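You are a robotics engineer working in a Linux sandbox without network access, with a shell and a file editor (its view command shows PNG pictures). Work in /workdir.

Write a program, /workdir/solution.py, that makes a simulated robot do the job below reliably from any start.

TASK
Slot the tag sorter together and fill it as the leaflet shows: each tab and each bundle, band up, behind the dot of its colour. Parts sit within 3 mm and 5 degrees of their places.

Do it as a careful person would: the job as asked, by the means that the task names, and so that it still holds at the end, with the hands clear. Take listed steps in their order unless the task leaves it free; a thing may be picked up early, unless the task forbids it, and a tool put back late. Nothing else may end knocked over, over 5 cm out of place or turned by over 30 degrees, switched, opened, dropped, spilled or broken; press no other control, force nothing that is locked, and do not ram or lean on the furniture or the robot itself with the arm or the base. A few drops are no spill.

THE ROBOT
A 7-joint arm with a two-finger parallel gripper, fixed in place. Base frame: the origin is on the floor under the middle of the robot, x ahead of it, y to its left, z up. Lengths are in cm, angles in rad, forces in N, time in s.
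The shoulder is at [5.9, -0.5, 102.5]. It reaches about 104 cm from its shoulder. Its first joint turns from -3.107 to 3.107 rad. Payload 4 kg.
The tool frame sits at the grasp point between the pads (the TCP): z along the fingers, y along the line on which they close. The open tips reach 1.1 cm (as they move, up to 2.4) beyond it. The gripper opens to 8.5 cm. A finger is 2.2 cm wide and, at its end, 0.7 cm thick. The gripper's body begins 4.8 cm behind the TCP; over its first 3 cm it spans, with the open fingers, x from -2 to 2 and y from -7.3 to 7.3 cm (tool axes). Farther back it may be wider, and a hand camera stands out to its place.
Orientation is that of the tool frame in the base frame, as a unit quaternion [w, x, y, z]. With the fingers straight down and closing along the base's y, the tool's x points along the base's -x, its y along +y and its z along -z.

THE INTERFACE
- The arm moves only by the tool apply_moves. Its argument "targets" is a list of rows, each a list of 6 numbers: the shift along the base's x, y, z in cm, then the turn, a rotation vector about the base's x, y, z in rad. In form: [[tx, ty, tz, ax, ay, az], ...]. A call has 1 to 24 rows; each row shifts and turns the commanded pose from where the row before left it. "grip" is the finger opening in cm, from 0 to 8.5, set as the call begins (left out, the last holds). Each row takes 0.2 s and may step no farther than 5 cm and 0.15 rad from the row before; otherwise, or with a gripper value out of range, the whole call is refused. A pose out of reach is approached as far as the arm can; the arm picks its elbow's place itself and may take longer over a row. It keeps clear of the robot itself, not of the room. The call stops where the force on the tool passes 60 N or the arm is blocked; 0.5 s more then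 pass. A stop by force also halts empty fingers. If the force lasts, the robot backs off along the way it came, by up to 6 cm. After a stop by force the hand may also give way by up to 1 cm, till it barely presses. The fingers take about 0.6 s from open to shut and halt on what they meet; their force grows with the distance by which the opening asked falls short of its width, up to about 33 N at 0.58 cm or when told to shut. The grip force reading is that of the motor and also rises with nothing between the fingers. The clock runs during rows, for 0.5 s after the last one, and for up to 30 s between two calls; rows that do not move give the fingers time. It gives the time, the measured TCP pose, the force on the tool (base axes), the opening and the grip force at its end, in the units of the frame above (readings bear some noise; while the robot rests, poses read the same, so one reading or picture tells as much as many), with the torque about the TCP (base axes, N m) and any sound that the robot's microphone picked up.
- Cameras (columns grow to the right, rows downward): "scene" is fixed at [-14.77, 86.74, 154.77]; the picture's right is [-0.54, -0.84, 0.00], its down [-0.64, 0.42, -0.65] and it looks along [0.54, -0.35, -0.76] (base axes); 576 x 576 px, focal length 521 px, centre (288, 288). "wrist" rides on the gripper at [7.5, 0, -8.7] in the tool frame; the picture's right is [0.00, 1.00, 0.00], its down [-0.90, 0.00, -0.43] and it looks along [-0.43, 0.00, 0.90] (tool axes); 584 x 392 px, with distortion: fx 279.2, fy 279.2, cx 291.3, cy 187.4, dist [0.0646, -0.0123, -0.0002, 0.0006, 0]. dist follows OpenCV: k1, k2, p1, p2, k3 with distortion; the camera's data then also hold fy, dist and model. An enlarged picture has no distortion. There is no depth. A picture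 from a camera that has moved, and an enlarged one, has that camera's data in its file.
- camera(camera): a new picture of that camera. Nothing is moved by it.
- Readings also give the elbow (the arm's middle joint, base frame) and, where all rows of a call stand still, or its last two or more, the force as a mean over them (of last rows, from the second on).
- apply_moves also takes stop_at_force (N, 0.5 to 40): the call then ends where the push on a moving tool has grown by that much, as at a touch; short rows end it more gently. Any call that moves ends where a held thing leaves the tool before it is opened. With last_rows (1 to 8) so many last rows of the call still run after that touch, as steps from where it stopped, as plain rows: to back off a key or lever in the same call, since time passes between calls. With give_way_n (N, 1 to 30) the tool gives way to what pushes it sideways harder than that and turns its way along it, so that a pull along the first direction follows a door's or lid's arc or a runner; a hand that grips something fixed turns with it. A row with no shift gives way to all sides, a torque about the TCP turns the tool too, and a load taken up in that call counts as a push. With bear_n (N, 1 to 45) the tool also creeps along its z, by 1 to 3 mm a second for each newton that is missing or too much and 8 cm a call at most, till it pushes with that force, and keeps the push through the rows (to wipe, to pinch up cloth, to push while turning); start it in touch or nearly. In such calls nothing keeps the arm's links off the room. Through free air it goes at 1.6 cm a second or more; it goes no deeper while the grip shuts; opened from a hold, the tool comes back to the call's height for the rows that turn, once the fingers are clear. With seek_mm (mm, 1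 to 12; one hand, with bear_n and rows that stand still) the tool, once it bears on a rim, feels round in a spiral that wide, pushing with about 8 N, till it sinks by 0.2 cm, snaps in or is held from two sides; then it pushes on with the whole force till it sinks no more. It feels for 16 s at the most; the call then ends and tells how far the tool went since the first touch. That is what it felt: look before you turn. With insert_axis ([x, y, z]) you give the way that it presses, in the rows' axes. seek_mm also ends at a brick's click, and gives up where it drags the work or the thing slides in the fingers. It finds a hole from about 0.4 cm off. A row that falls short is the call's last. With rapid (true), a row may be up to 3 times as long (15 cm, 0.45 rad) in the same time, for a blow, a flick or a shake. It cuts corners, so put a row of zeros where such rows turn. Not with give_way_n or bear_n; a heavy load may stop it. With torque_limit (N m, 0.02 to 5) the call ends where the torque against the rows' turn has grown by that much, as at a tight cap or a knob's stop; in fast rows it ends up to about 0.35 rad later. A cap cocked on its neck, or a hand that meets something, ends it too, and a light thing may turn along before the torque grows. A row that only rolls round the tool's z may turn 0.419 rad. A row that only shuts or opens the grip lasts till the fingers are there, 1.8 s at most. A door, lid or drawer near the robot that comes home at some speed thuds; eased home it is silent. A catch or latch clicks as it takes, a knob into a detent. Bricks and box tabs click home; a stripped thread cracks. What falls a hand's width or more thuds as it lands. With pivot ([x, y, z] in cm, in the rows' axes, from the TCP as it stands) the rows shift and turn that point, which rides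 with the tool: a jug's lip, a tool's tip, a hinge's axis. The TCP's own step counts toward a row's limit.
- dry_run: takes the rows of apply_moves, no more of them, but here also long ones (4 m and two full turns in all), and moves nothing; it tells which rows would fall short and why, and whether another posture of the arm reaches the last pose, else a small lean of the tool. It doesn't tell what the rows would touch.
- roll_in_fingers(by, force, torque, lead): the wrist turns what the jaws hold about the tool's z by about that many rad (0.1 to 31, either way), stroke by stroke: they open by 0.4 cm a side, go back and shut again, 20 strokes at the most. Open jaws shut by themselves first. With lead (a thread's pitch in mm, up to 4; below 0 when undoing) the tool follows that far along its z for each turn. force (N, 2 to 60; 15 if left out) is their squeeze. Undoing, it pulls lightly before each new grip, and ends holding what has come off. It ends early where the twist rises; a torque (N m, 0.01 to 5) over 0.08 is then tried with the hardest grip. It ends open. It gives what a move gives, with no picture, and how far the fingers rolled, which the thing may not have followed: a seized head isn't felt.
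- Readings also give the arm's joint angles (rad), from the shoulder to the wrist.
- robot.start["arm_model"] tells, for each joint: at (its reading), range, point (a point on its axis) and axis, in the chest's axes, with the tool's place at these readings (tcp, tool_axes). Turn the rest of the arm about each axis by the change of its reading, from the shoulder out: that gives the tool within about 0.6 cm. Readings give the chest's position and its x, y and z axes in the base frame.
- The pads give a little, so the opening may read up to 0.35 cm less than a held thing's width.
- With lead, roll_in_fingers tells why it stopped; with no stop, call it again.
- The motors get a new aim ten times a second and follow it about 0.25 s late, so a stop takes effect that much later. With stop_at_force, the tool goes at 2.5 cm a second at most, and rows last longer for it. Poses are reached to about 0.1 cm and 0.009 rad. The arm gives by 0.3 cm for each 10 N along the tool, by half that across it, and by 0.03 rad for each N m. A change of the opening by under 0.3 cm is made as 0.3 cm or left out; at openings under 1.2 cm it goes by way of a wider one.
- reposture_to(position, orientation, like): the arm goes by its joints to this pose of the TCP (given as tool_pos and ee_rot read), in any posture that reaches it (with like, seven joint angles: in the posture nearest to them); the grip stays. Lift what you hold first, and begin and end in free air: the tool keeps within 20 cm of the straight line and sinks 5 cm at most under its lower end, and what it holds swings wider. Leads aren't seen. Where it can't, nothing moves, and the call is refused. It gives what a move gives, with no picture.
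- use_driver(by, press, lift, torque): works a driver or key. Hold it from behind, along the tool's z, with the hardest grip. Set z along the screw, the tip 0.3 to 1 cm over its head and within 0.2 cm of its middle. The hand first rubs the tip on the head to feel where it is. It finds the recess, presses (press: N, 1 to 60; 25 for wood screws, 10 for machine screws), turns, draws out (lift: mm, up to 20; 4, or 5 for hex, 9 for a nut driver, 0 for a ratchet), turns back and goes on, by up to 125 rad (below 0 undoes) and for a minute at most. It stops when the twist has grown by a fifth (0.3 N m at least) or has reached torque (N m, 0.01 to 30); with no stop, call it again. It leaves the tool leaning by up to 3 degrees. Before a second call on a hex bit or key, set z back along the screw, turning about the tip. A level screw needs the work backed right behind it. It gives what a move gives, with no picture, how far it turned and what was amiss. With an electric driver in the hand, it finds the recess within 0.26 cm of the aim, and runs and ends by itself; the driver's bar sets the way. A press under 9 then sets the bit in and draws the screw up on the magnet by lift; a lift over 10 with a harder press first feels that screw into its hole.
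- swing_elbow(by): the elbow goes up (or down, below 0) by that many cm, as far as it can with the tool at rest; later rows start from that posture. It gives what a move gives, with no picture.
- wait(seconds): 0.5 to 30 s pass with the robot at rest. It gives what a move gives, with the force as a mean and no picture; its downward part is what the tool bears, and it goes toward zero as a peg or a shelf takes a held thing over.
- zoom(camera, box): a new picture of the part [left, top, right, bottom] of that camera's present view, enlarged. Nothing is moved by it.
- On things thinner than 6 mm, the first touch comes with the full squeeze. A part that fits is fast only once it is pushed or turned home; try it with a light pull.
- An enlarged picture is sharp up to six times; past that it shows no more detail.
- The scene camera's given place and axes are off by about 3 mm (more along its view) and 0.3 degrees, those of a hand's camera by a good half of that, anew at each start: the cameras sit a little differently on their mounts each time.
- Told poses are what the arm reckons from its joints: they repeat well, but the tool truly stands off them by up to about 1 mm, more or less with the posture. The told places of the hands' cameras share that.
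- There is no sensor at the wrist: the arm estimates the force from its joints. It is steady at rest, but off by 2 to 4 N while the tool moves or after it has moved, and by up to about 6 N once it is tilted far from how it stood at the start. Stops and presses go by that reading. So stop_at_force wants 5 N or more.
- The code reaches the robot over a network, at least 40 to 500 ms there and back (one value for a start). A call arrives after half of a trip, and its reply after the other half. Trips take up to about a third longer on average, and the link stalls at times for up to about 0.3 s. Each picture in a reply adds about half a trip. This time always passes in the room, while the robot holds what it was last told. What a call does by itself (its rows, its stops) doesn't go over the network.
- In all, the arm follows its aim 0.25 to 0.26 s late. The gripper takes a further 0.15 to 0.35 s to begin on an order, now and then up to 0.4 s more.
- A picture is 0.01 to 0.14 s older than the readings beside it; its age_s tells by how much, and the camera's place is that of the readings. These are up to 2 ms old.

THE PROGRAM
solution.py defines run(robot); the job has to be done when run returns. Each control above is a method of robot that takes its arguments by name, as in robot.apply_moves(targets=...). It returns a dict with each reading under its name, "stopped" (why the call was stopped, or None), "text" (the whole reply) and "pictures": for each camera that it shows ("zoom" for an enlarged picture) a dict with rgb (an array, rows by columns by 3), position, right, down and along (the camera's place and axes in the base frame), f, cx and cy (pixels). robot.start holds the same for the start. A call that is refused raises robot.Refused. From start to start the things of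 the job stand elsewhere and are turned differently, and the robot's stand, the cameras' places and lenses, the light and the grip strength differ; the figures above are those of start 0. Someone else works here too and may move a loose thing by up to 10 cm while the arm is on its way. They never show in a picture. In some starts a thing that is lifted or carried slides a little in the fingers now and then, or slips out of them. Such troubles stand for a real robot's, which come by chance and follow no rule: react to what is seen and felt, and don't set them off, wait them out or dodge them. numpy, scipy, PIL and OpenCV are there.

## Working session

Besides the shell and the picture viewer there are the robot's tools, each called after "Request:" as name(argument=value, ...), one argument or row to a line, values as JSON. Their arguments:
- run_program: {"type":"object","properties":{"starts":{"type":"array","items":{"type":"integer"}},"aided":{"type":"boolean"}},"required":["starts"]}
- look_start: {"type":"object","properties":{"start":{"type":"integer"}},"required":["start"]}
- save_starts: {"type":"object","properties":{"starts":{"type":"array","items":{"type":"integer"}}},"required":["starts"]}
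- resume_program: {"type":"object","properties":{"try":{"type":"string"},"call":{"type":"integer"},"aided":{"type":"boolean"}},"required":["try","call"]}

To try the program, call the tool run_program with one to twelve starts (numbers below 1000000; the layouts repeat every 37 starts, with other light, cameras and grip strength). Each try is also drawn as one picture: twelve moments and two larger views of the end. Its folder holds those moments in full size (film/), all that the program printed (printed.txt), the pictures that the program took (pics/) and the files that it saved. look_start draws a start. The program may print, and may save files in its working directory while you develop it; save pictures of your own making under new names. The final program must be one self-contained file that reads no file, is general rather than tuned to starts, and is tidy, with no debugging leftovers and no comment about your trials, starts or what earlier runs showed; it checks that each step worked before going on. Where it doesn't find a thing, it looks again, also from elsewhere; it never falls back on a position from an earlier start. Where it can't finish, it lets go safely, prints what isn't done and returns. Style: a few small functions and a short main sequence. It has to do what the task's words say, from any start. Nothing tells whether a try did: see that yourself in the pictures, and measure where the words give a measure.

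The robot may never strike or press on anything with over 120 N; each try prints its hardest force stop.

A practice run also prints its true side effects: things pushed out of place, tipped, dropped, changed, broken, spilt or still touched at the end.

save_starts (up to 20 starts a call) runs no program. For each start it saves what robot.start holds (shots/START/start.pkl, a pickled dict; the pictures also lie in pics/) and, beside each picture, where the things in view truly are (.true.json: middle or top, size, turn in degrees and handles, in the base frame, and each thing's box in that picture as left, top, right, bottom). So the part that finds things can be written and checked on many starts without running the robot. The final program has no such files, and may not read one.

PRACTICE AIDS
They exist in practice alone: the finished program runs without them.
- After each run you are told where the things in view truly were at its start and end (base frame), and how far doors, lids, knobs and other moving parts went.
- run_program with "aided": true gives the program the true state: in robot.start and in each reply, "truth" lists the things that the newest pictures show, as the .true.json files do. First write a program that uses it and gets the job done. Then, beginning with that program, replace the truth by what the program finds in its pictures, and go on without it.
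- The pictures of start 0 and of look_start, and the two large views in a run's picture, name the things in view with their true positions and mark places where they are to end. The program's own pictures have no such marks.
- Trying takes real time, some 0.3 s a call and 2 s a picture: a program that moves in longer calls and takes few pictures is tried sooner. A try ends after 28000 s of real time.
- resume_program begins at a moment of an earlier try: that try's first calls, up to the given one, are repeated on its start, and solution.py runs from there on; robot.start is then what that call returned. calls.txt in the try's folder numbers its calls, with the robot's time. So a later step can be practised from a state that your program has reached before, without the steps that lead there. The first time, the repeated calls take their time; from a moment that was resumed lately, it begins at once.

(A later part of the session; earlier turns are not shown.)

```bash
cd /workdir && ls && cat build.sh && wc -l p*.py dev_*.py && cat p1_geom.py
```

```text
bak
build.sh
dev.py
dev_drop.py
dev_tail.py
explore.py
lib0.py
lib1.py
lib2.py
lib3.py
p1_geom.py
p2_vision.py
p3_arm.py
p4_job.py
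pics
pv.py
rec.py
runs
shots
show.py
solution.py
start0
summ.py
tmp
tools.py
#!/bin/sh
cd /workdir
cat p1_geom.py p2_vision.py p3_arm.py p4_job.py > solution.py
[ -n "$1" ] && cat dev_tail.py >> solution.py
[ "$1" = drop ] && cat dev_drop.py >> solution.py
python3 -c "import ast;ast.parse(open('solution.py').read())" && wc -l solution.py
  295 p1_geom.py
  401 p2_vision.py
  147 p3_arm.py
  588 p4_job.py
   11 pv.py
   31 dev_drop.py
   92 dev_tail.py
 1565 total
"""Slots the tag sorter together and fills it: walls, dividers, tabs, bundles.

Poses are 4x4 matrices, lengths cm. A part's frame sits in the middle of its
top face, x along its length, y through its thickness, z up. The sorter's frame
sits in the middle of the base's top face, with the dots on its -y side.
"""
import itertools
from dataclasses import dataclass
from functools import cached_property, lru_cache

import cv2
import numpy as np
from scipy.ndimage import gaussian_filter
from scipy.optimize import least_squares
from scipy.spatial.transform import Rotation

UP = np.array([0.0, 0.0, 1.0])
COLOURS = ("blue", "yellow", "red", "green", "purple")
# Log chroma (red against green, red and green against blue) of what is in view.
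CHROMA = {"blue": (-0.45, -0.66), "yellow": (0.16, 0.98), "red": (0.8, 0.48),
          "green": (-0.62, 0.12), "purple": (0.28, -0.42), "wood": (0.2, 0.42),
          "pale": (0.08, 0.29), "grey": (-0.05, 0.06), "cloth": (-0.28, -0.2)}
NEUTRAL = (0.0, 0.08)   # the median chroma of a wide view
FAINT = 0.12        # contrast of a faint edge
PITCH = 6.6         # from pocket to pocket
GROOVE = 1.9        # from the base's middle line to a groove
DOTS = np.array([[PITCH * k, -3.6, 0.0] for k in range(-2, 3)])
BASE_HEIGHT = 1.8
LOWEST_TABLE = 55
CELL = 0.2          # of the grid on which a fallen part is looked for
TIP = 2.4           # from the TCP to the shut fingertips
APPROACH = 3.5      # the last stretch to a part, along the fingers
WIDEST = 7.2        # that the fingers can take
WRIST = 30.95       # from the TCP back to the wrist
REACH = 73.2        # from the shoulder to the wrist of the stretched arm
EASY_REACH = 72.0


class Trouble(Exception):
    """A step did not work out."""


# ---------------------------------------------------------------- geometry

def pose(shift=(0, 0, 0), turn=(0, 0, 0)):
    return frame(shift, Rotation.from_rotvec(np.array(turn, float)).as_matrix())


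def frame(origin, axes):
    matrix = np.eye(4)
    matrix[:3, :3], matrix[:3, 3] = axes, origin
    return matrix


def inverse(matrix):
    return frame(-matrix[:3, :3].T @ matrix[:3, 3], matrix[:3, :3].T)


def apply(matrix, points):
    return np.asarray(points, float) @ matrix[:3, :3].T + matrix[:3, 3]


def unit(vector):
    return vector / np.linalg.norm(vector, axis=-1, keepdims=True)


def turn_of(matrix):
    return Rotation.from_matrix(matrix[:3, :3]).as_rotvec()


def offset(start, end):
    """The three shifts and three turns that lead from one pose to another, in its own axes."""
    between = inverse(start) @ end
    return np.r_[between[:3, 3], turn_of(between)]


def yaw_of(matrix):
    return np.arctan2(matrix[1, 0], matrix[0, 0])


def wrap(angle):
    return (angle + np.pi) % (2 * np.pi) - np.pi


def raised(matrix, height):
    return pose(height * UP) @ matrix


def cheapest_first(items):
    return sorted(items, key=lambda item: item[0])


def best_first(items):
    return cheapest_first(items)[::-1]


def turned_about(matrix, point, turn):
    return pose(point, turn) @ pose(-np.asarray(point)) @ matrix


HERE = np.eye(4)
DOWNWARD = pose(turn=(np.pi, 0, 0))
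MOUNT = frame((7.5, 0, -8.7), [[0, -0.9028, -0.43], [1, 0, 0], [0, -0.43, 0.9028]])
CLEAR_RAY = unit(np.array([0, -0.26, 1]))   # of the hand camera: well clear of the fingers


class Shape:
    """A flat part: an outline in x and z, drawn out along y, with its edges as sample points."""

    def __init__(self, length, thickness, height, notches=(), marks=()):
        self.length, self.thickness, self.height = length, thickness, height
        self.notches = np.array(notches)
        x, y = length / 2, thickness / 2
        outline = [(x, 0), (x, -height), (-x, -height), (-x, 0)]
        for n in notches:
            outline += [(n - 0.43, 0), (n - 0.23, -0.2), (n - 0.23, -2.2),
                        (n + 0.23, -2.2), (n + 0.23, -0.2), (n + 0.43, 0)]
        edges = [((a, -y, b), (a, y, b)) for a, b in outline]
        for (a, b), (c, d) in zip(outline, outline[1:] + outline[:1]):
            edges += [((a, side, b), (c, side, d)) for side in (-y, y)]
        points, tangents, marked = [], [], []
        for index, (start, end) in enumerate(np.array(edges + list(marks), float)):
            size = np.linalg.norm(end - start)
            count = int(2.5 + size / 0.4)
            points += [start + (end - start) * (k + 1) / (count + 1) for k in range(count)]
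            tangents += [(end - start) / size] * count
            marked += [index >= len(edges)] * count
        self.points, self.tangents, self.marked = map(np.array, (points, tangents, marked))
        self.foot, self.half = np.array([0, 0, -height]), np.array([x, y, height / 2])
        self.corners = np.array(list(itertools.product((-x, x), (-y, y), (-height, 0))))

    def hides(self, at, points, eye, skin=0.02):
        """Which of the points does this shape, standing at `at`, hide from the eye?"""
        start = apply(inverse(at), points)
        ray = apply(inverse(at), eye) - start + 1e-9
        ends = (np.stack([self.corners[0] + skin, self.corners[-1] - skin])[:, None] - start) / ray
        enter, leave = np.maximum(ends.min(0).max(1), 0), ends.max(0).min(1)
        hidden = enter < leave
        if len(self.notches):
            steps = enter + (leave - enter) * np.linspace(0, 1, 9)[:, None]
            x, _, z = (start + steps[..., None] * ray).T
            off = np.abs(x[..., None] - self.notches).min(-1) - skin
            in_notch = (z > -2.2 - skin) & (off < 0.23 + np.maximum(z + 0.2, 0))
            hidden &= ~in_notch.all(1)
        return hidden

    def gaps(self, at, points):
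        """How far each point is from this shape, standing at `at`; below zero inside it."""
        beyond = np.abs(apply(inverse(at), points) - self.foot / 2) - self.half
        return np.linalg.norm(np.maximum(beyond, 0), axis=-1) + np.minimum(beyond.max(-1), 0)

    def distance(self, at, points):
        return self.gaps(at, points).min()


def polyline(points):
    return list(zip(points[:-1], points[1:]))


def ring(centre, radius):
    angles = np.linspace(0, 2 * np.pi, 13)
    return polyline(centre + radius * np.c_[np.cos(angles), np.sin(angles), 0 * angles])


# Beside and behind the mat, where other things may stand; in the sorter's frame as first seen.
SURROUNDINGS = [(Shape(2, 60, 18), pose((x, 0, 16))) for x in (-47, 47)]
SURROUNDINGS.append((Shape(92, 2, 18), pose((0, 28, 16))))
BASE = Shape(39, 9.6, BASE_HEIGHT, marks=[edge for dot in DOTS for edge in ring(dot, 0.69)])
# One finger, in blocks: shape, gap to the pad's face, distance back from the tip.
FINGER = ((Shape(2.2, 0.75, 3.8), 0.0, 0.0), (Shape(2.4, 1.7, 6), 0.1, 1.1),
          (Shape(3.4, 3.1, 4), 0.1, 3.4))
# The palm, the wrist and the camera: shape, and the middle of its front in the tool's frame.
PALM = (Shape(4, 14, 4), (0, 0, -4.0))
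WRIST_BLOCKS = ((Shape(8.8, 8.8, 28), pose((0, 0, -7.8))), (Shape(8, 11, 4), pose((6, 0, -7.4))))
PAD = np.array([(x, 0, -z) for x in np.arange(-1.05, 1.1, 0.1) for z in np.arange(0.05, 3, 0.1)])


def tip_at(opening):
    """How far the fingertips reach beyond the TCP: they draw back as they open."""
    return TIP - 1.3 * ((opening - 1) / 7.5) ** 2


def gripper_at(tool, opening):
    """The fingers and the palm, as (shape, pose)."""
    fingers = [(shape, (0, side * (opening / 2 + gap + shape.thickness / 2), tip_at(opening) - back))
               for shape, gap, back in FINGER for side in (-1, 1)]
    return [(shape, frame(apply(tool, at), tool[:3, :3])) for shape, at in (*fingers, PALM)]


def hand_at(tool, opening):
    return gripper_at(tool, opening) + [(shape, tool @ at) for shape, at in WRIST_BLOCKS]


def top_grasp(at, depth, pitch):
    """The tool with its fingertips that far down a part, leaning by `pitch` along the part."""
    return at @ pose(-depth * UP, (0, pitch, 0)) @ DOWNWARD @ pose(-TIP * UP)


def bottom(blocks):
    return min(apply(at, shape.corners)[:, 2].min() for shape, at in blocks)


def room(blocks, others):
    """How near two lists of (shape, pose) come to each other; below zero where they overlap."""
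    def reach(these, those):
        points = np.vstack([apply(at, shape.points) for shape, at in those])
        return min(shape.distance(at, points) for shape, at in these)

    return min(reach(blocks, others), reach(others, blocks))


@dataclass(frozen=True)
class Kind:
    name: str
    shape: Shape
    stand: Shape        # the rack or rail that it waits in
    coloured: float     # how far down from its top it is coloured
    depth: float        # how far down it the fingertips go
    opening: float      # of the fingers, round it
    entry: float        # how far it goes into its seat
    nudges: tuple       # shifts in its x and y to try when it jams


SLOT = np.array([(-0.23, 0), (-0.23, 1), (0.23, 1), (0.23, 0)])
DIVIDER_SLOTS = [edge for x in (-GROOVE, GROOVE) for y in (-0.2, 0.2)
                 for edge in polyline([(x + a, y, 2.15 * b - 5.6) for a, b in SLOT])]
TAB_SLOT = polyline([(x, x / 1.5 * a, 1.4 * b - 3.2) for x in (-1.5, 1.5) for a, b in SLOT]
                    + [(-1.5, 0.23, -3.2)])
BAND = polyline([(2.75 * a, b, -1.5) for a, b in ((1, 1), (1, -1), (-1, -1), (-1, 1), (1, 1))])

WALL = Kind("wall", Shape(36, 0.4, 5, notches=PITCH * np.arange(-2.5, 3)), Shape(29, 1.4, 1.2),
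            coloured=0, depth=2.2, opening=2.0, entry=0.8,
            nudges=((0, 0.1), (0, -0.1), (0.15, 0), (-0.15, 0)))
DIVIDER = Kind("divider", Shape(7, 0.4, 5.6, marks=DIVIDER_SLOTS), Shape(7, 1.4, 1.2),
               coloured=0, depth=1.9, opening=2.0, entry=4.2,
               nudges=((0.12, 0), (-0.12, 0), (0.24, 0.1), (-0.24, -0.1), (0, 0.2), (0, -0.2)))
TAB = Kind("tab", Shape(3, 0.84, 3.2, marks=TAB_SLOT), Shape(15, 0.4, 1.8),
           coloured=3.3, depth=1.6, opening=2.2, entry=1.4,
           nudges=((0, 0.1), (0, -0.1), (0, 0.2), (0, -0.2)))
BUNDLE = Kind("bundle", Shape(5.5, 2, 9, marks=BAND), Shape(5.5, 2.9, 1.6),
              coloured=1.5, depth=2.2, opening=3.4, entry=6.0,
              nudges=((0.25, 0), (-0.25, 0), (0, 0.3), (0, -0.3)))


@dataclass(eq=False)
class Part:
    kind: Kind
    place: np.ndarray       # where it belongs, in the sorter's frame
    colour: str = ""
    at: np.ndarray = None   # where it was last seen
    near: np.ndarray = None     # a point near which it has fallen or been put down
    seated: bool = False

    def __str__(self):
        return f"{self.colour} {self.kind.name}".strip()


@dataclass
class Grasp:
    hold: np.ndarray    # the part's pose in the tool's frame
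    width: float        # of the part between the pads
    opening: float


@lru_cache
def pinches(shape):
    """All ways to hold the shape between the pads: (area they touch, its pose, its width)."""
    found = []
    for axis, side, angle in itertools.product(range(3), (0, np.pi), np.arange(24) * np.pi / 12):
        width = 2 * shape.half[axis]
        turned = (pose(turn=(0, angle, 0)) @ pose(turn=side * UP)
                  @ frame(0, np.roll(np.eye(3), 1 - axis, 0)) @ pose(-shape.foot / 2))
        for x, z in itertools.product(range(-3, 4), np.arange(-2.4, 3.7, 0.2)):
            hold = pose((x, 0, tip_at(width) + z)) @ turned
            area = (shape.gaps(hold, PAD + tip_at(width) * UP) < 0).sum() / 100
            if width < WIDEST and area > 0.3 and apply(hold, shape.corners)[:, 2].min() > -3.4:
                found.append((area, hold, width))
    return found


@lru_cache
def rests(shape):
    """The shape on a table at the origin: upright, or on either face with its top towards -y."""
    flat = pose(shape.thickness / 2 * UP, (np.pi / 2, 0, 0)) @ pose(-shape.foot / 2)
    return pose(-shape.foot), flat, flat @ pose(turn=np.pi * UP)


def leaflet(order):
    """The parts and their places, step by step, for dots in this order of colours."""
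    pockets = list(zip(DOTS[:, 0], order))
    return [[Part(WALL, pose((0, y, 4.2))) for y in (-GROOVE, GROOVE)],
            [Part(DIVIDER, pose((x, 0, 5.6), np.pi / 2 * UP)) for x in WALL.shape.notches],
            [Part(TAB, pose((x, -GROOVE, 6.0)), colour) for x, colour in pockets],
            [Part(BUNDLE, pose((x, 0, 9.0)), colour) for x, colour in pockets]]
```

```bash
cd /workdir && cat p2_vision.py p3_arm.py
```

```text
# ------------------------------------------------------------------ seeing

def camera_pose(picture):
    axes = np.array([picture[key] for key in ("right", "down", "along")], float).T
    return frame(picture["position"], Rotation.from_matrix(axes).as_matrix())


class View:
    """An undistorted picture with its camera's pose and the fingers that stand in it."""

    def __init__(self, picture, camera, fingers=(), cast=None):
        self.rgb = np.asarray(picture["rgb"], np.float32)
        self.camera = camera
        self.focal, self.centre = picture["f"], np.array([picture["cx"], picture["cy"]]) - 0.5
        self.size = np.array(self.rgb.shape[1::-1])
        self.fingers = list(fingers)
        logs = np.log(cv2.GaussianBlur(self.rgb, (0, 0), 0.7) + 8)
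        red, green, blue = logs.transpose(2, 0, 1)
        self.light = logs.mean(2)
        chroma = np.dstack([red - green, (red + green) / 2 - blue])
        self.cast = np.median(chroma, axis=(0, 1)) - NEUTRAL if cast is None else cast
        self.chroma = chroma - np.float32(self.cast)
        self.smooth = np.sqrt(cv2.GaussianBlur(self.rgb, (0, 0), 1.0) + 8)

    def pixels(self, local):
        return self.centre + self.focal * local[..., :2] / np.maximum(local[..., 2:], 0.1)

    def project(self, points):
        return self.pixels(apply(inverse(self.camera), points))

    def rays(self, pixels):
        flat = (np.atleast_2d(pixels) - self.centre) / self.focal
        return np.c_[flat, np.ones(len(flat))] @ self.camera[:3, :3].T

    def shows(self, points, blockers=(), margin=5):
        pixels = self.project(points)
        seen = ((pixels > margin) & (pixels < self.size - 1 - margin)).all(1)
        for shape, at in blockers:
            seen &= ~shape.hides(at, points, self.camera[:3, 3])
        for shape, at in self.fingers:
            seen &= ~shape.hides(at, points, self.camera[:3, 3], skin=-0.03)
        return seen

    @cached_property
    def free(self):
        """1 where the picture is clear of the fingers and of its own border, else 0."""
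        free = np.zeros(self.light.shape, np.float32)
        free[1:-1, 1:-1] = 1
        for shape, at in self.fingers:
            hull = cv2.convexHull(np.int32(self.project(apply(at, shape.corners))))
            cv2.fillConvexPoly(free, hull, 0)
        return free

    @cached_property
    def edge_maps(self):
        """For 16 directions, how clear an edge (0 to 1) lies across each at each pixel."""
        across, down = (cv2.Sobel(self.smooth, -1, *d, scale=1 / 8) for d in ((1, 0), (0, 1)))
        xx, yy, xy = (across ** 2).sum(2), (down ** 2).sum(2), (across * down).sum(2)
        maps = []
        for angle in np.arange(16, dtype=np.float32) * np.float32(np.pi / 8):
            lead = (xx - yy) / 2 * np.cos(angle) + xy * np.sin(angle)
            edge = np.maximum(np.sqrt(np.abs((xx + yy) / 2 + lead))
                              - np.sqrt(np.abs((xx + yy) / 2 - lead)), 0)
            ridge = np.maximum(edge - cv2.GaussianBlur(edge, (0, 0), 4) / 2, 0)
            maps.append(ridge / (ridge + FAINT))
        return np.array(maps, np.float16)

    @cached_property
    def masks(self):
        """For each name in CHROMA, the pixels that are nearest to it."""
        nearest = np.argmin([((self.chroma - np.float32(c)) ** 2).sum(2)
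                             for c in CHROMA.values()], axis=0)
        lit = self.smooth.max(2) ** 2 > 55
        return {name: lit & (nearest == k) for k, name in enumerate(CHROMA)}

    def mask(self, colour=""):
        """1 where the picture shows that colour, or without one bare wood, else 0."""
        return np.float32(self.masks[colour] if colour else self.masks["wood"] | self.masks["pale"])


def sample(image, pixels):
    pixels = np.asarray(pixels, np.float32)
    pixels = pixels[None] if pixels.ndim == 2 else pixels
    return cv2.remap(image, pixels, None, cv2.INTER_LINEAR, borderMode=cv2.BORDER_REPLICATE)


def find_dots(view):
    """Coloured spots with wood round them, as (colour, pixel)."""
    wood, dots = view.mask(), []
    for colour in COLOURS:
        count, labels, stats, middles = cv2.connectedComponentsWithStats(
            view.masks[colour].astype(np.uint8))
        for k in range(1, count):
            left, top, width, height, area = stats[k]
            if area < 4 or min(left, top, *(view.size - [left + width, top + height])) < 5:
                continue
            box = np.s_[top - 5:top + height + 5, left - 5:left + width + 5]
            blob = (labels[box] == k).astype(np.uint8)
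            near, far = (cv2.dilate(blob, np.ones((n, n))) > 0 for n in (5, 9))
            if wood[box][far & ~near].mean() > 0.35:
                dots.append((colour, middles[k]))
    return dots


def find_row(view):
    """The sorter's pose and the order of its colours, from five evenly spaced dots.

    The leaflet's printed dots are too small: they seem to lie far below the table.
    """
    dots, rows = find_dots(view), []
    if len(dots) < len(DOTS):
        return None
    rays = view.rays([pixel for _, pixel in dots])
    flat = rays / np.maximum(-rays[:, 2:], 0.05)
    for first, last in itertools.permutations(range(len(dots)), 2):
        step = (flat[last] - flat[first]) / 4
        gaps = np.linalg.norm(flat[first] + np.arange(5)[:, None, None] * step - flat, axis=2)
        order = [dots[k][0] for k in gaps.argmin(1)]
        if len(set(order)) < 5 or gaps.min(1).max() > 0.08 * np.linalg.norm(step):
            continue
        middle = view.camera[:3, 3] + PITCH / np.linalg.norm(step) * flat[gaps.argmin(1)].mean(0)
        at = pose(middle, np.arctan2(step[1], step[0]) * UP) @ pose(-DOTS[2])
        behind, before = (sample(view.mask(), view.project(apply(at, DOTS + [0, side, 0]))).mean()
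                          for side in (3.6, -3.0))
        if behind > max(before, 0.5) and at[2, 3] > LOWEST_TABLE:
            rows.append((at, order))
    return max(rows, key=lambda row: row[0][2, 3], default=None)


def dot_sightings(views, at, order, slack):
    """The dots seen within `slack` cm of where they are expected, as (view, dot, pixel)."""
    found = []
    for view in views:
        for colour, pixel in find_dots(view):
            dot = DOTS[order.index(colour)]
            towards = apply(at, dot) - view.camera[:3, 3]
            rim = apply(at, [start for start, _ in ring(dot, 0.9)])
            if (np.linalg.norm(np.cross(towards, unit(view.rays(pixel)[0]))) < slack
                    and view.shows(rim).all()):
                found.append((view, dot, pixel))
    return found


def calibrate(views, at, order):
    """How the hand camera sits on its mount, and the sorter's pose, from the dots."""
    sightings = dot_sightings(views, at, order, 1.5)
    if len(sightings) < 2 * len(views):
        raise Trouble("too few dots were seen to measure the base")

    def unpack(x):
        return pose(x[:3], x[3:6]), at @ pose(x[6:9], x[9] * UP)

    def errors(x):
        fix, base = unpack(x)
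        misses = []
        for view, dot, pixel in sightings:
            local = apply(inverse(view.camera @ fix) @ base, dot)
            misses += list((view.pixels(local) - pixel) * local[2] / view.focal / 0.03)
        return np.r_[misses, x[:3] / 0.2, x[3:6] / 0.004]

    return unpack(least_squares(errors, np.zeros(10), loss="soft_l1", x_scale="jac").x)


class Outline:
    """The edge points of some shapes, fixed in one frame, as far as one view shows them."""

    def __init__(self, view, pieces, at, blockers, floor):
        self.view = view
        points = np.vstack([apply(place, shape.points) for shape, place in pieces])
        tangents = np.vstack([shape.tangents @ place[:3, :3].T for shape, place in pieces])
        world = apply(at, points)
        seen = view.shows(world, [*blockers, *((shape, at @ place) for shape, place in pieces)])
        seen &= world[:, 2] > floor
        along = view.project(apply(at, points + 0.01 * tangents)) - view.project(world)
        self.points, self.normals = points[seen], unit(along[seen] + 1e-9) @ [[0, 1], [-1, 0]]
        self.marked = np.hstack([shape.marked for shape, _ in pieces])[seen]

    def motion(self, at):
        """The points in the camera's frame, and how they go with six small moves of `at`."""
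        local = inverse(self.view.camera) @ at
        moves = [np.broadcast_to(axis, self.points.shape) for axis in np.eye(3)]
        moves += [np.cross(axis, self.points) for axis in np.eye(3)]
        return apply(local, self.points), np.array(moves) @ local[:3, :3].T

    def rates(self, at):
        """Pixels, and the pixels that each point goes across its edge for each of the moves."""
        points, moves = self.motion(at)
        pixels = self.view.pixels(points)
        shifts = (self.view.pixels(points + 1e-4 * moves) - pixels) / 1e-4
        return pixels, (shifts * self.normals).sum(2).T

    def scores(self, at, trials, weights):
        """For each trial move, how much of the outline lies on edges of its direction."""
        maps = self.view.edge_maps
        bins = np.round(np.arctan2(*self.normals.T[::-1]) * len(maps) / np.pi).astype(int) % len(maps)
        points, moves = self.motion(at)
        totals = []
        for some in np.array_split(trials, len(trials) // 500 + 1):
            pixels = self.view.pixels(points + np.tensordot(some, moves, 1))
            x, y = np.clip(pixels + 0.5, 0, self.view.size - 1).astype(int).transpose(2, 0, 1)
            totals.append(maps[bins, y, x] @ weights)
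        return np.concatenate(totals)

    def misses(self, pixels, width):
        """How far across each point the strongest near edge lies, and its strength (0 to 1)."""
        steps = np.arange(-width - 1, width + 1.01, 0.25)
        line = sample(self.view.smooth, pixels[:, None] + steps[:, None] * self.normals[:, None])
        edge = np.linalg.norm(line[:, 6:] - line[:, :-6], axis=2) / 1.5
        peaks = (edge[:, 1:-1] >= edge[:, 2:]) & (edge[:, 1:-1] > edge[:, :-2])
        strength = peaks * edge[:, 1:-1] / (edge[:, 1:-1] + FAINT)
        steps = steps[4:-4]
        best = (strength * (1 - 0.3 * (steps / width) ** 2)).argmax(1)
        return steps[best], strength[np.arange(len(best)), best]


def say_of(rates, span):
    """Weights that give each free move the same say, however few points show it."""
    scaled = rates * span
    say = np.sum(scaled @ np.linalg.inv(scaled.T @ scaled + 50 * np.eye(6)) * scaled, axis=1)
    return say / max(say.sum(), 1e-9)


def search(outlines, at, span, spread):
    """The pose within `span` of `at` that lays the outlines best on edges."""
    rates = [outline.rates(at)[1] for outline in outlines]
    weights = np.split(say_of(np.vstack(rates), span), np.cumsum([len(r) for r in rates])[:-1])
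    counts = span * np.percentile(np.abs(np.vstack(rates)), 97, axis=0) / 1.5
    while np.prod(2 * np.ceil(counts) + 1) > 30000:
        counts /= 1.1
    trials = np.array(list(itertools.product(
        *(np.linspace(-s, s, 2 * int(np.ceil(n)) + 1) for s, n in zip(span, counts)))))
    scores = sum(outline.scores(at, trials, w) for outline, w in zip(outlines, weights))
    best = trials[(scores - 0.01 * ((trials / spread) ** 2).sum(1)).argmax()]
    return at @ pose(best[:3], best[3:])


def fit(pieces, start, views, span, spread, blockers=(), floor=0):
    """Lays the edges of `pieces`, fixed in a frame near `start`, on the edges in the views.

    `span` is how far to search and `spread` how far off `start` is expected to
    be, as three shifts and three turns in its frame. Returns the frame's pose
    and the share of the outline that lies on edges.
    """
    def outlines(at):
        found = [Outline(view, pieces, at, blockers, floor) for view in views]
        return [outline for outline in found if len(outline.points) > 10]

    span, spread, seen = np.array(span, float), np.array(spread, float), outlines(start)
    at = search(seen, start, span, spread) if seen else start
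    seen = outlines(at)
    if not seen:
        return start, 0.0
    for width in (4, 3, 2, 2, 2):
        pixels, rates = zip(*(outline.rates(at) for outline in seen))
        miss, strength = np.hstack([o.misses(p, width) for o, p in zip(seen, pixels)])
        rates, moved, step = np.vstack(rates), offset(start, at), np.zeros(6)
        for _ in range(4):
            weights = strength ** 2 / (1 + ((miss - rates @ step) / (0.4 * width)) ** 2) ** 2 / 2
            step = np.linalg.solve(rates.T * weights @ rates + np.diag(spread ** -2),
                                   rates.T * weights @ miss - moved / spread ** 2)
        at = at @ pose(step[:3], step[3:])
    return at, say_of(rates, span) @ ((strength > 0.4) & (np.abs(miss) < 1.6))


def patches(views, names, centre, level, shape):
    """Poses of patches like the top of `shape`, on the plane `level` over `centre`.

    The views vote on where they see the colours `names` on that plane: what
    stands higher or lower shifts from view to view and drops out.
    """
    cell = 0.125
    x, y = np.meshgrid(np.arange(-52, 52, cell), np.arange(-28, 28, cell))
    grid = apply(centre, np.dstack([x, y, np.full_like(x, level - 0.2)]))
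    votes, voters = np.zeros((2, *x.shape))
    for view in views:
        pixels = view.project(grid)
        seen = sample(view.free, pixels) > 0.99
        mask = cv2.dilate(np.float32(sum(view.masks[name] for name in names)), np.ones((3, 3)))
        votes += seen * sample(mask, pixels)
        voters += seen
    widest = shape.thickness + 2.2
    disc = cv2.getStructuringElement(cv2.MORPH_ELLIPSE, (int(widest / cell) | 1,) * 2)
    for share in (0.95, 0.8, 0.6):
        agreed = np.uint8((voters >= 2) & (votes >= share * voters))
        agreed = cv2.morphologyEx(agreed, cv2.MORPH_CLOSE, np.ones((4, 4)))
        agreed = cv2.morphologyEx(agreed, cv2.MORPH_TOPHAT, disc)
        for contour in cv2.findContours(agreed, cv2.RETR_EXTERNAL, cv2.CHAIN_APPROX_SIMPLE)[0]:
            middle, size, angle = cv2.minAreaRect(contour)
            if abs(max(size) * cell - shape.length) < 1 + shape.length / 8 and min(size) * cell < widest:
                yaw = np.radians(angle + 90 * (size[1] > size[0]))
                middle = np.array(middle) * cell + (x[0, 0], y[0, 0])
                yield centre @ pose((*middle, level), yaw * UP)



def evidence(part, views, grid, solids):
    """How well each point of the grid suits an edge of the part, its wood and its colour."""
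    total = 0
    for view in views:
        layers = np.dstack([view.edge_maps.max(0), view.mask(), view.mask(part.colour), view.free])
        layers = cv2.GaussianBlur(layers, (0, 0), 0.7) * view.free[..., None]
        total = total + sample(layers, view.project(grid.reshape(-1, *grid.shape[2:])))
    total = total.reshape(*grid.shape[:3], 4).transpose(3, 0, 1, 2)
    edges, wood, colour = (total[:3] / np.maximum(total[3], 3)) ** 2
    gaps = grid[..., 2] - grid[0, 0, 0, 2] - 0.3
    for shape, at in solids:
        if shape.distance(at, grid[::8, ::8, ::8]) < 3:
            gaps = np.minimum(gaps, shape.gaps(at, grid))
    edges = 2 * edges * (gaps > 0.2)
    marks = np.stack([edges + gaussian_filter(edges, 1.5), wood, colour])
    marks += 4 * np.minimum(gaps + 0.1, 0)
    marks[:, [0, -1]] = marks[:, :, [0, -1]] = marks[..., -1] = 0
    return marks


def swarm(part, marks, rng):
    """Poses in the grid of `marks`, likeliest first: random ones climb, and the worst drop out."""
    shape = part.kind.shape
    rim = shape.points[::len(shape.points) // 48]
    body = rng.uniform(-0.9, 0.9, (32, 3)) * shape.half + shape.foot / 2
    points = np.float32(np.vstack([rim, body]) - shape.foot / 2) / CELL
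    layer = np.r_[np.zeros(len(rim), int), 1 + (body[:, 2] > -part.kind.coloured)]

    def score(middles, turns):
        cells = middles[:, None] + points @ np.float32(turns.as_matrix()).transpose(0, 2, 1)
        cells = np.clip(np.int32(cells + 0.5), 0, np.array(marks.shape[1:]) - 1)
        return marks[(layer, *cells.transpose(2, 0, 1))] @ (1 / np.bincount(layer)[layer])

    seeds = np.argwhere(marks[np.bincount(layer[len(rim):]).argmax()] > 0.6)
    if not len(seeds):
        return []
    middles, turns = rng.choice(seeds, 40000), Rotation.from_quat(rng.normal(size=(40000, 4)))
    scores = score(middles, turns)
    for _ in range(120):
        shift, turn = rng.normal(size=(2, *middles.shape)) * rng.choice([1, 0.4, 0.15], (len(middles), 1))
        moved = middles + shift / CELL, Rotation.from_rotvec(0.35 * turn) * turns
        both = np.stack([scores, score(*moved)])
        best = np.argsort(-both.max(0))[:max(int(0.93 * len(scores)), 1500)]
        which = both.argmax(0)[best], best
        middles, scores = np.stack([middles, moved[0]])[which], both[which]
        turns = Rotation.from_quat(np.stack([turns.as_quat(), moved[1].as_quat()])[which])
    return [frame(CELL * middle, axes) @ pose(-shape.foot / 2)
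            for middle, axes in zip(middles, turns.as_matrix())]


def colour_share(part, at, views, solids):
    """How much of the part, were it at `at`, shows its own colours, in its band or below it."""
    shape, hits = part.kind.shape, {}
    spots = itertools.product((-0.8, -0.3, 0.3, 0.8), (-0.6, 0.6), np.linspace(-0.85, 0.85, 8))
    body = np.array(list(spots)) * shape.half + shape.foot / 2
    banded = body[:, 2] > -part.kind.coloured
    for view, band in itertools.product(views, set(banded)):
        points = apply(at, body[banded == band])
        suits = np.maximum(view.mask(part.colour), view.mask() * (not band))
        hits.setdefault(band, [0]).extend(
            sample(suits, view.project(points))[0][view.shows(points, solids)])
    return min(map(np.mean, hits.values()))


def marks_share(shape, at, views, solids):
    """How clearly the views show the shape's slots or band where they would be at `at`."""
    strengths = [0.4] * 10
    for view in views:
        outline = Outline(view, [(shape, HERE)], at, solids, 0)
        if outline.marked.any():
            strength = outline.misses(view.project(apply(at, outline.points)), 1.5)[1]
            strengths += list(strength[outline.marked])
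    return np.mean(strengths)


def fit_freely(part, guess, views, solids):
    """Lays the part on the edges near `guess`, in any attitude. Returns its quality and pose."""
    turn = 0.15 / part.kind.shape.half.max()
    at, quality = fit([(part.kind.shape, HERE)], guess, views, (0.15, 0.15, 0.15, turn, turn, turn),
                      (1, 1, 1, 0.3, 0.3, 0.3), solids)
    return quality - max(0.7 - colour_share(part, at, views, solids), 0) / 2, at


def best_way_up(part, guess, views, solids):
    """The same, trying each end of the part as its top."""
    shape = part.kind.shape
    middle = pose(shape.foot / 2)
    quarters = range(4) if abs(shape.length - shape.height) < 1 else (0, 2)
    flips = [middle @ pose(turn=(0, k * np.pi / 2, 0)) @ inverse(middle) for k in quarters]
    return max((fit_freely(part, guess @ flip, views, solids) for flip in flips),
               key=lambda found: found[0] + marks_share(shape, found[1], views, solids))


def find_fallen(part, views, centre, solids, rng):
    """The best fits of the part, lying any way round, within 13 cm of a pose on the mat."""
    corner = centre @ pose((-13, -13, -0.5))
    grid = apply(corner, CELL * np.indices((130, 130, 56)).transpose(1, 2, 3, 0))
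    shape, guesses = part.kind.shape, []
    for at in swarm(part, evidence(part, views, grid, solids), rng):
        at = corner @ at
        if len(guesses) < 25 and all(shape.gaps(other, apply(at, shape.corners)).max() > 0.6
                                     for other in guesses):
            guesses.append(at)
    fits = best_first(fit_freely(part, guess, views, solids) for guess in guesses)
    return best_first(best_way_up(part, at, views, solids) for _, at in fits[:3])

# ----------------------------------------------------------------- the arm

def rows_of(path):
    return np.array([[*(b - a)[:3, 3], *turn_of(b @ inverse(a))]
                     for a, b in zip(path, path[1:])]).tolist()


class Arm:
    """Moves the tool to poses and takes pictures with the hand camera."""

    def __init__(self, robot):
        self.robot, self.reading = robot, robot.start
        self.aim = self.tool        # the commanded pose, which the rows start from
        self.shoulder = np.add(robot.start["chest position"], robot.start["arm_model"]["point"][1])
        self.lens = robot.start["pictures"]["wrist"]
        self.mount, self.cast = MOUNT, None
        # The held shape, its pose in the tool's frame and its width between the pads.
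        self.load, self.hold, self.width = None, None, 0

    @property
    def tool(self):
        axes = Rotation.from_quat(np.roll(self.reading["ee_rot"], -1)).as_matrix()
        return frame(self.reading["tool_pos"], axes)

    @property
    def lowest(self):
        """The held part's foot, or else the fingertips, in the tool's frame."""
        return apply(self.hold, self.load.foot) if self.load else TIP * UP

    def azimuth(self, point):
        return np.arctan2(*(point - self.shoulder)[1::-1])

    def neutral(self, point):
        """The tool at that point, straight down, with the wrist untwisted."""
        return pose(point, self.azimuth(point) * UP) @ DOWNWARD

    def twist(self, tool):
        return np.linalg.norm(offset(self.neutral(tool[:3, 3]), tool)[3:])

    def stretch(self, tool):
        return np.linalg.norm(apply(tool, -WRIST * UP) - self.shoulder)

    def leaned(self, tool, limit=EASY_REACH, about=None):
        """The pose, leaned towards the robot as far as it takes to reach it."""
        about = apply(tool, self.lowest) if about is None else about
        axis = unit(np.cross(about - self.shoulder, UP))
        for _ in range(240):
            if self.stretch(tool) <= limit:
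                return tool
            tool = turned_about(tool, about, 0.004 * axis)
        raise Trouble("out of reach")

    def path_to(self, goal, step=3.3):
        """Poses from the aim to `goal` that take the lowest point along a straight line."""
        start, end = apply(self.aim, self.lowest), apply(goal, self.lowest)
        turn = turn_of(goal @ inverse(self.aim))
        count = int(max(np.linalg.norm(end - start) / step, np.linalg.norm(turn) / 0.12)) + 1
        return [self.aim] + [
            self.leaned(pose(share * (end - start)) @ turned_about(self.aim, start, share * turn), REACH)
            for share in np.arange(1, count + 1) / count]

    def run_rows(self, path, **options):
        """Sends the path. Tells whether the tool went all the way."""
        for first in range(0, len(path) - 1, 24):
            self.reading = self.robot.apply_moves(targets=rows_of(path[first:first + 25]), **options)
            if self.reading["stopped"] or "out of reach" in self.reading["text"]:
                self.aim = self.tool
                return False
        error = offset(path[-1], self.tool)
        if np.linalg.norm(error[:3]) < 0.25 and np.linalg.norm(error[3:]) < 0.015:
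            self.aim = path[-1] @ pose(error[:3] / 4, error[3:] / 4)
        else:       # pressing on something, the tool stays behind its aim
            self.aim = path[-1] if "stop_at_force" in options else self.tool
        return True

    def reaches(self, path):
        """Could the tool go along this path?"""
        reply = self.robot.dry_run(targets=rows_of([self.aim, *path]))
        return "would fall short" not in reply["text"]

    def check_hold(self):
        if self.load and self.reading["grip_width"] < self.width - 0.25:
            self.load = None
            raise Trouble("it slipped out of the fingers")

    def move(self, goal, step=3.3, **options):
        """Goes to `goal` through free air."""
        for _ in range(3):
            arrived = self.run_rows(self.path_to(goal, step), **options)
            self.check_hold()
            if arrived:
                return
            if self.reading["stopped"] and "left the tool" not in self.reading["stopped"]:
                raise Trouble(f"the arm was stopped: {self.reading['stopped']}")
        raise Trouble("the arm does not get there")

    def follow(self, path, force):
        """Goes slowly along `path`. Tells whether it touched something on the way."""
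        arrived = self.run_rows([self.aim, *path], stop_at_force=force)
        self.check_hold()
        if arrived and np.linalg.norm(offset(self.aim, self.tool)[:3]) > 0.25:
            self.move(self.tool)
            return True
        return not arrived

    def feel(self, goal, force, step=0.45):
        return self.follow(self.path_to(goal, step)[1:], force)

    def trim(self, goal):
        """Takes out what the last move to `goal` has missed it by."""
        for _ in range(2):
            error = offset(self.tool, goal)
            if np.abs(error[:2]).max() < 0.06 and np.abs(error[3:]).max() < 0.005:
                return
            self.aim = self.tool
            self.move(goal)

    def grip(self, opening):
        self.reading = self.robot.apply_moves(targets=[[0.0] * 6], grip=opening)

    def look(self, points=None):
        """A view of the hand camera, enlarged round `points` if there are any."""
        self.reading = self.robot.wait(seconds=0.5)
        size = np.array(self.lens["rgb"].shape[1::-1], float)
        middle, half = size / 2, size / 2
        if points is not None:
            local = apply(inverse(self.tool @ self.mount), points)
            pixels = (self.lens["cx"], self.lens["cy"]) + self.lens["f"] * local[:, :2] / local[:, 2:]
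            low, high = np.clip([pixels.min(0) - 30, pixels.max(0) + 30], 0, size)
            half = half * max(1 / 3, *((high - low) / size))
            middle = np.clip((low + high) / 2, half, size - half)
        reply = self.robot.zoom(camera="wrist", box=np.r_[middle - half, middle + half].tolist())
        self.reply = reply
        fingers = gripper_at(self.tool, self.reading["grip_width"])
        return View(reply["pictures"]["zoom"], self.tool @ self.mount, fingers, self.cast)

    def viewpoint(self, target, yaw, distance, tilt=(0, 0, 0), floor=0):
        """A tool pose that shows `target`, turned by `tilt` from upright, and stays over `floor`."""
        upright = pose(turn=yaw * UP) @ DOWNWARD
        for back in np.arange(distance, distance + 30):
            tool = pose(target - apply(upright @ self.mount, back * CLEAR_RAY)) @ upright
            tool = self.leaned(turned_about(tool, target, tilt), about=target)
            if min(apply(tool, self.lowest)[2], bottom(hand_at(tool, 0)) + 0.5) >= floor:
                break
        return tool
```

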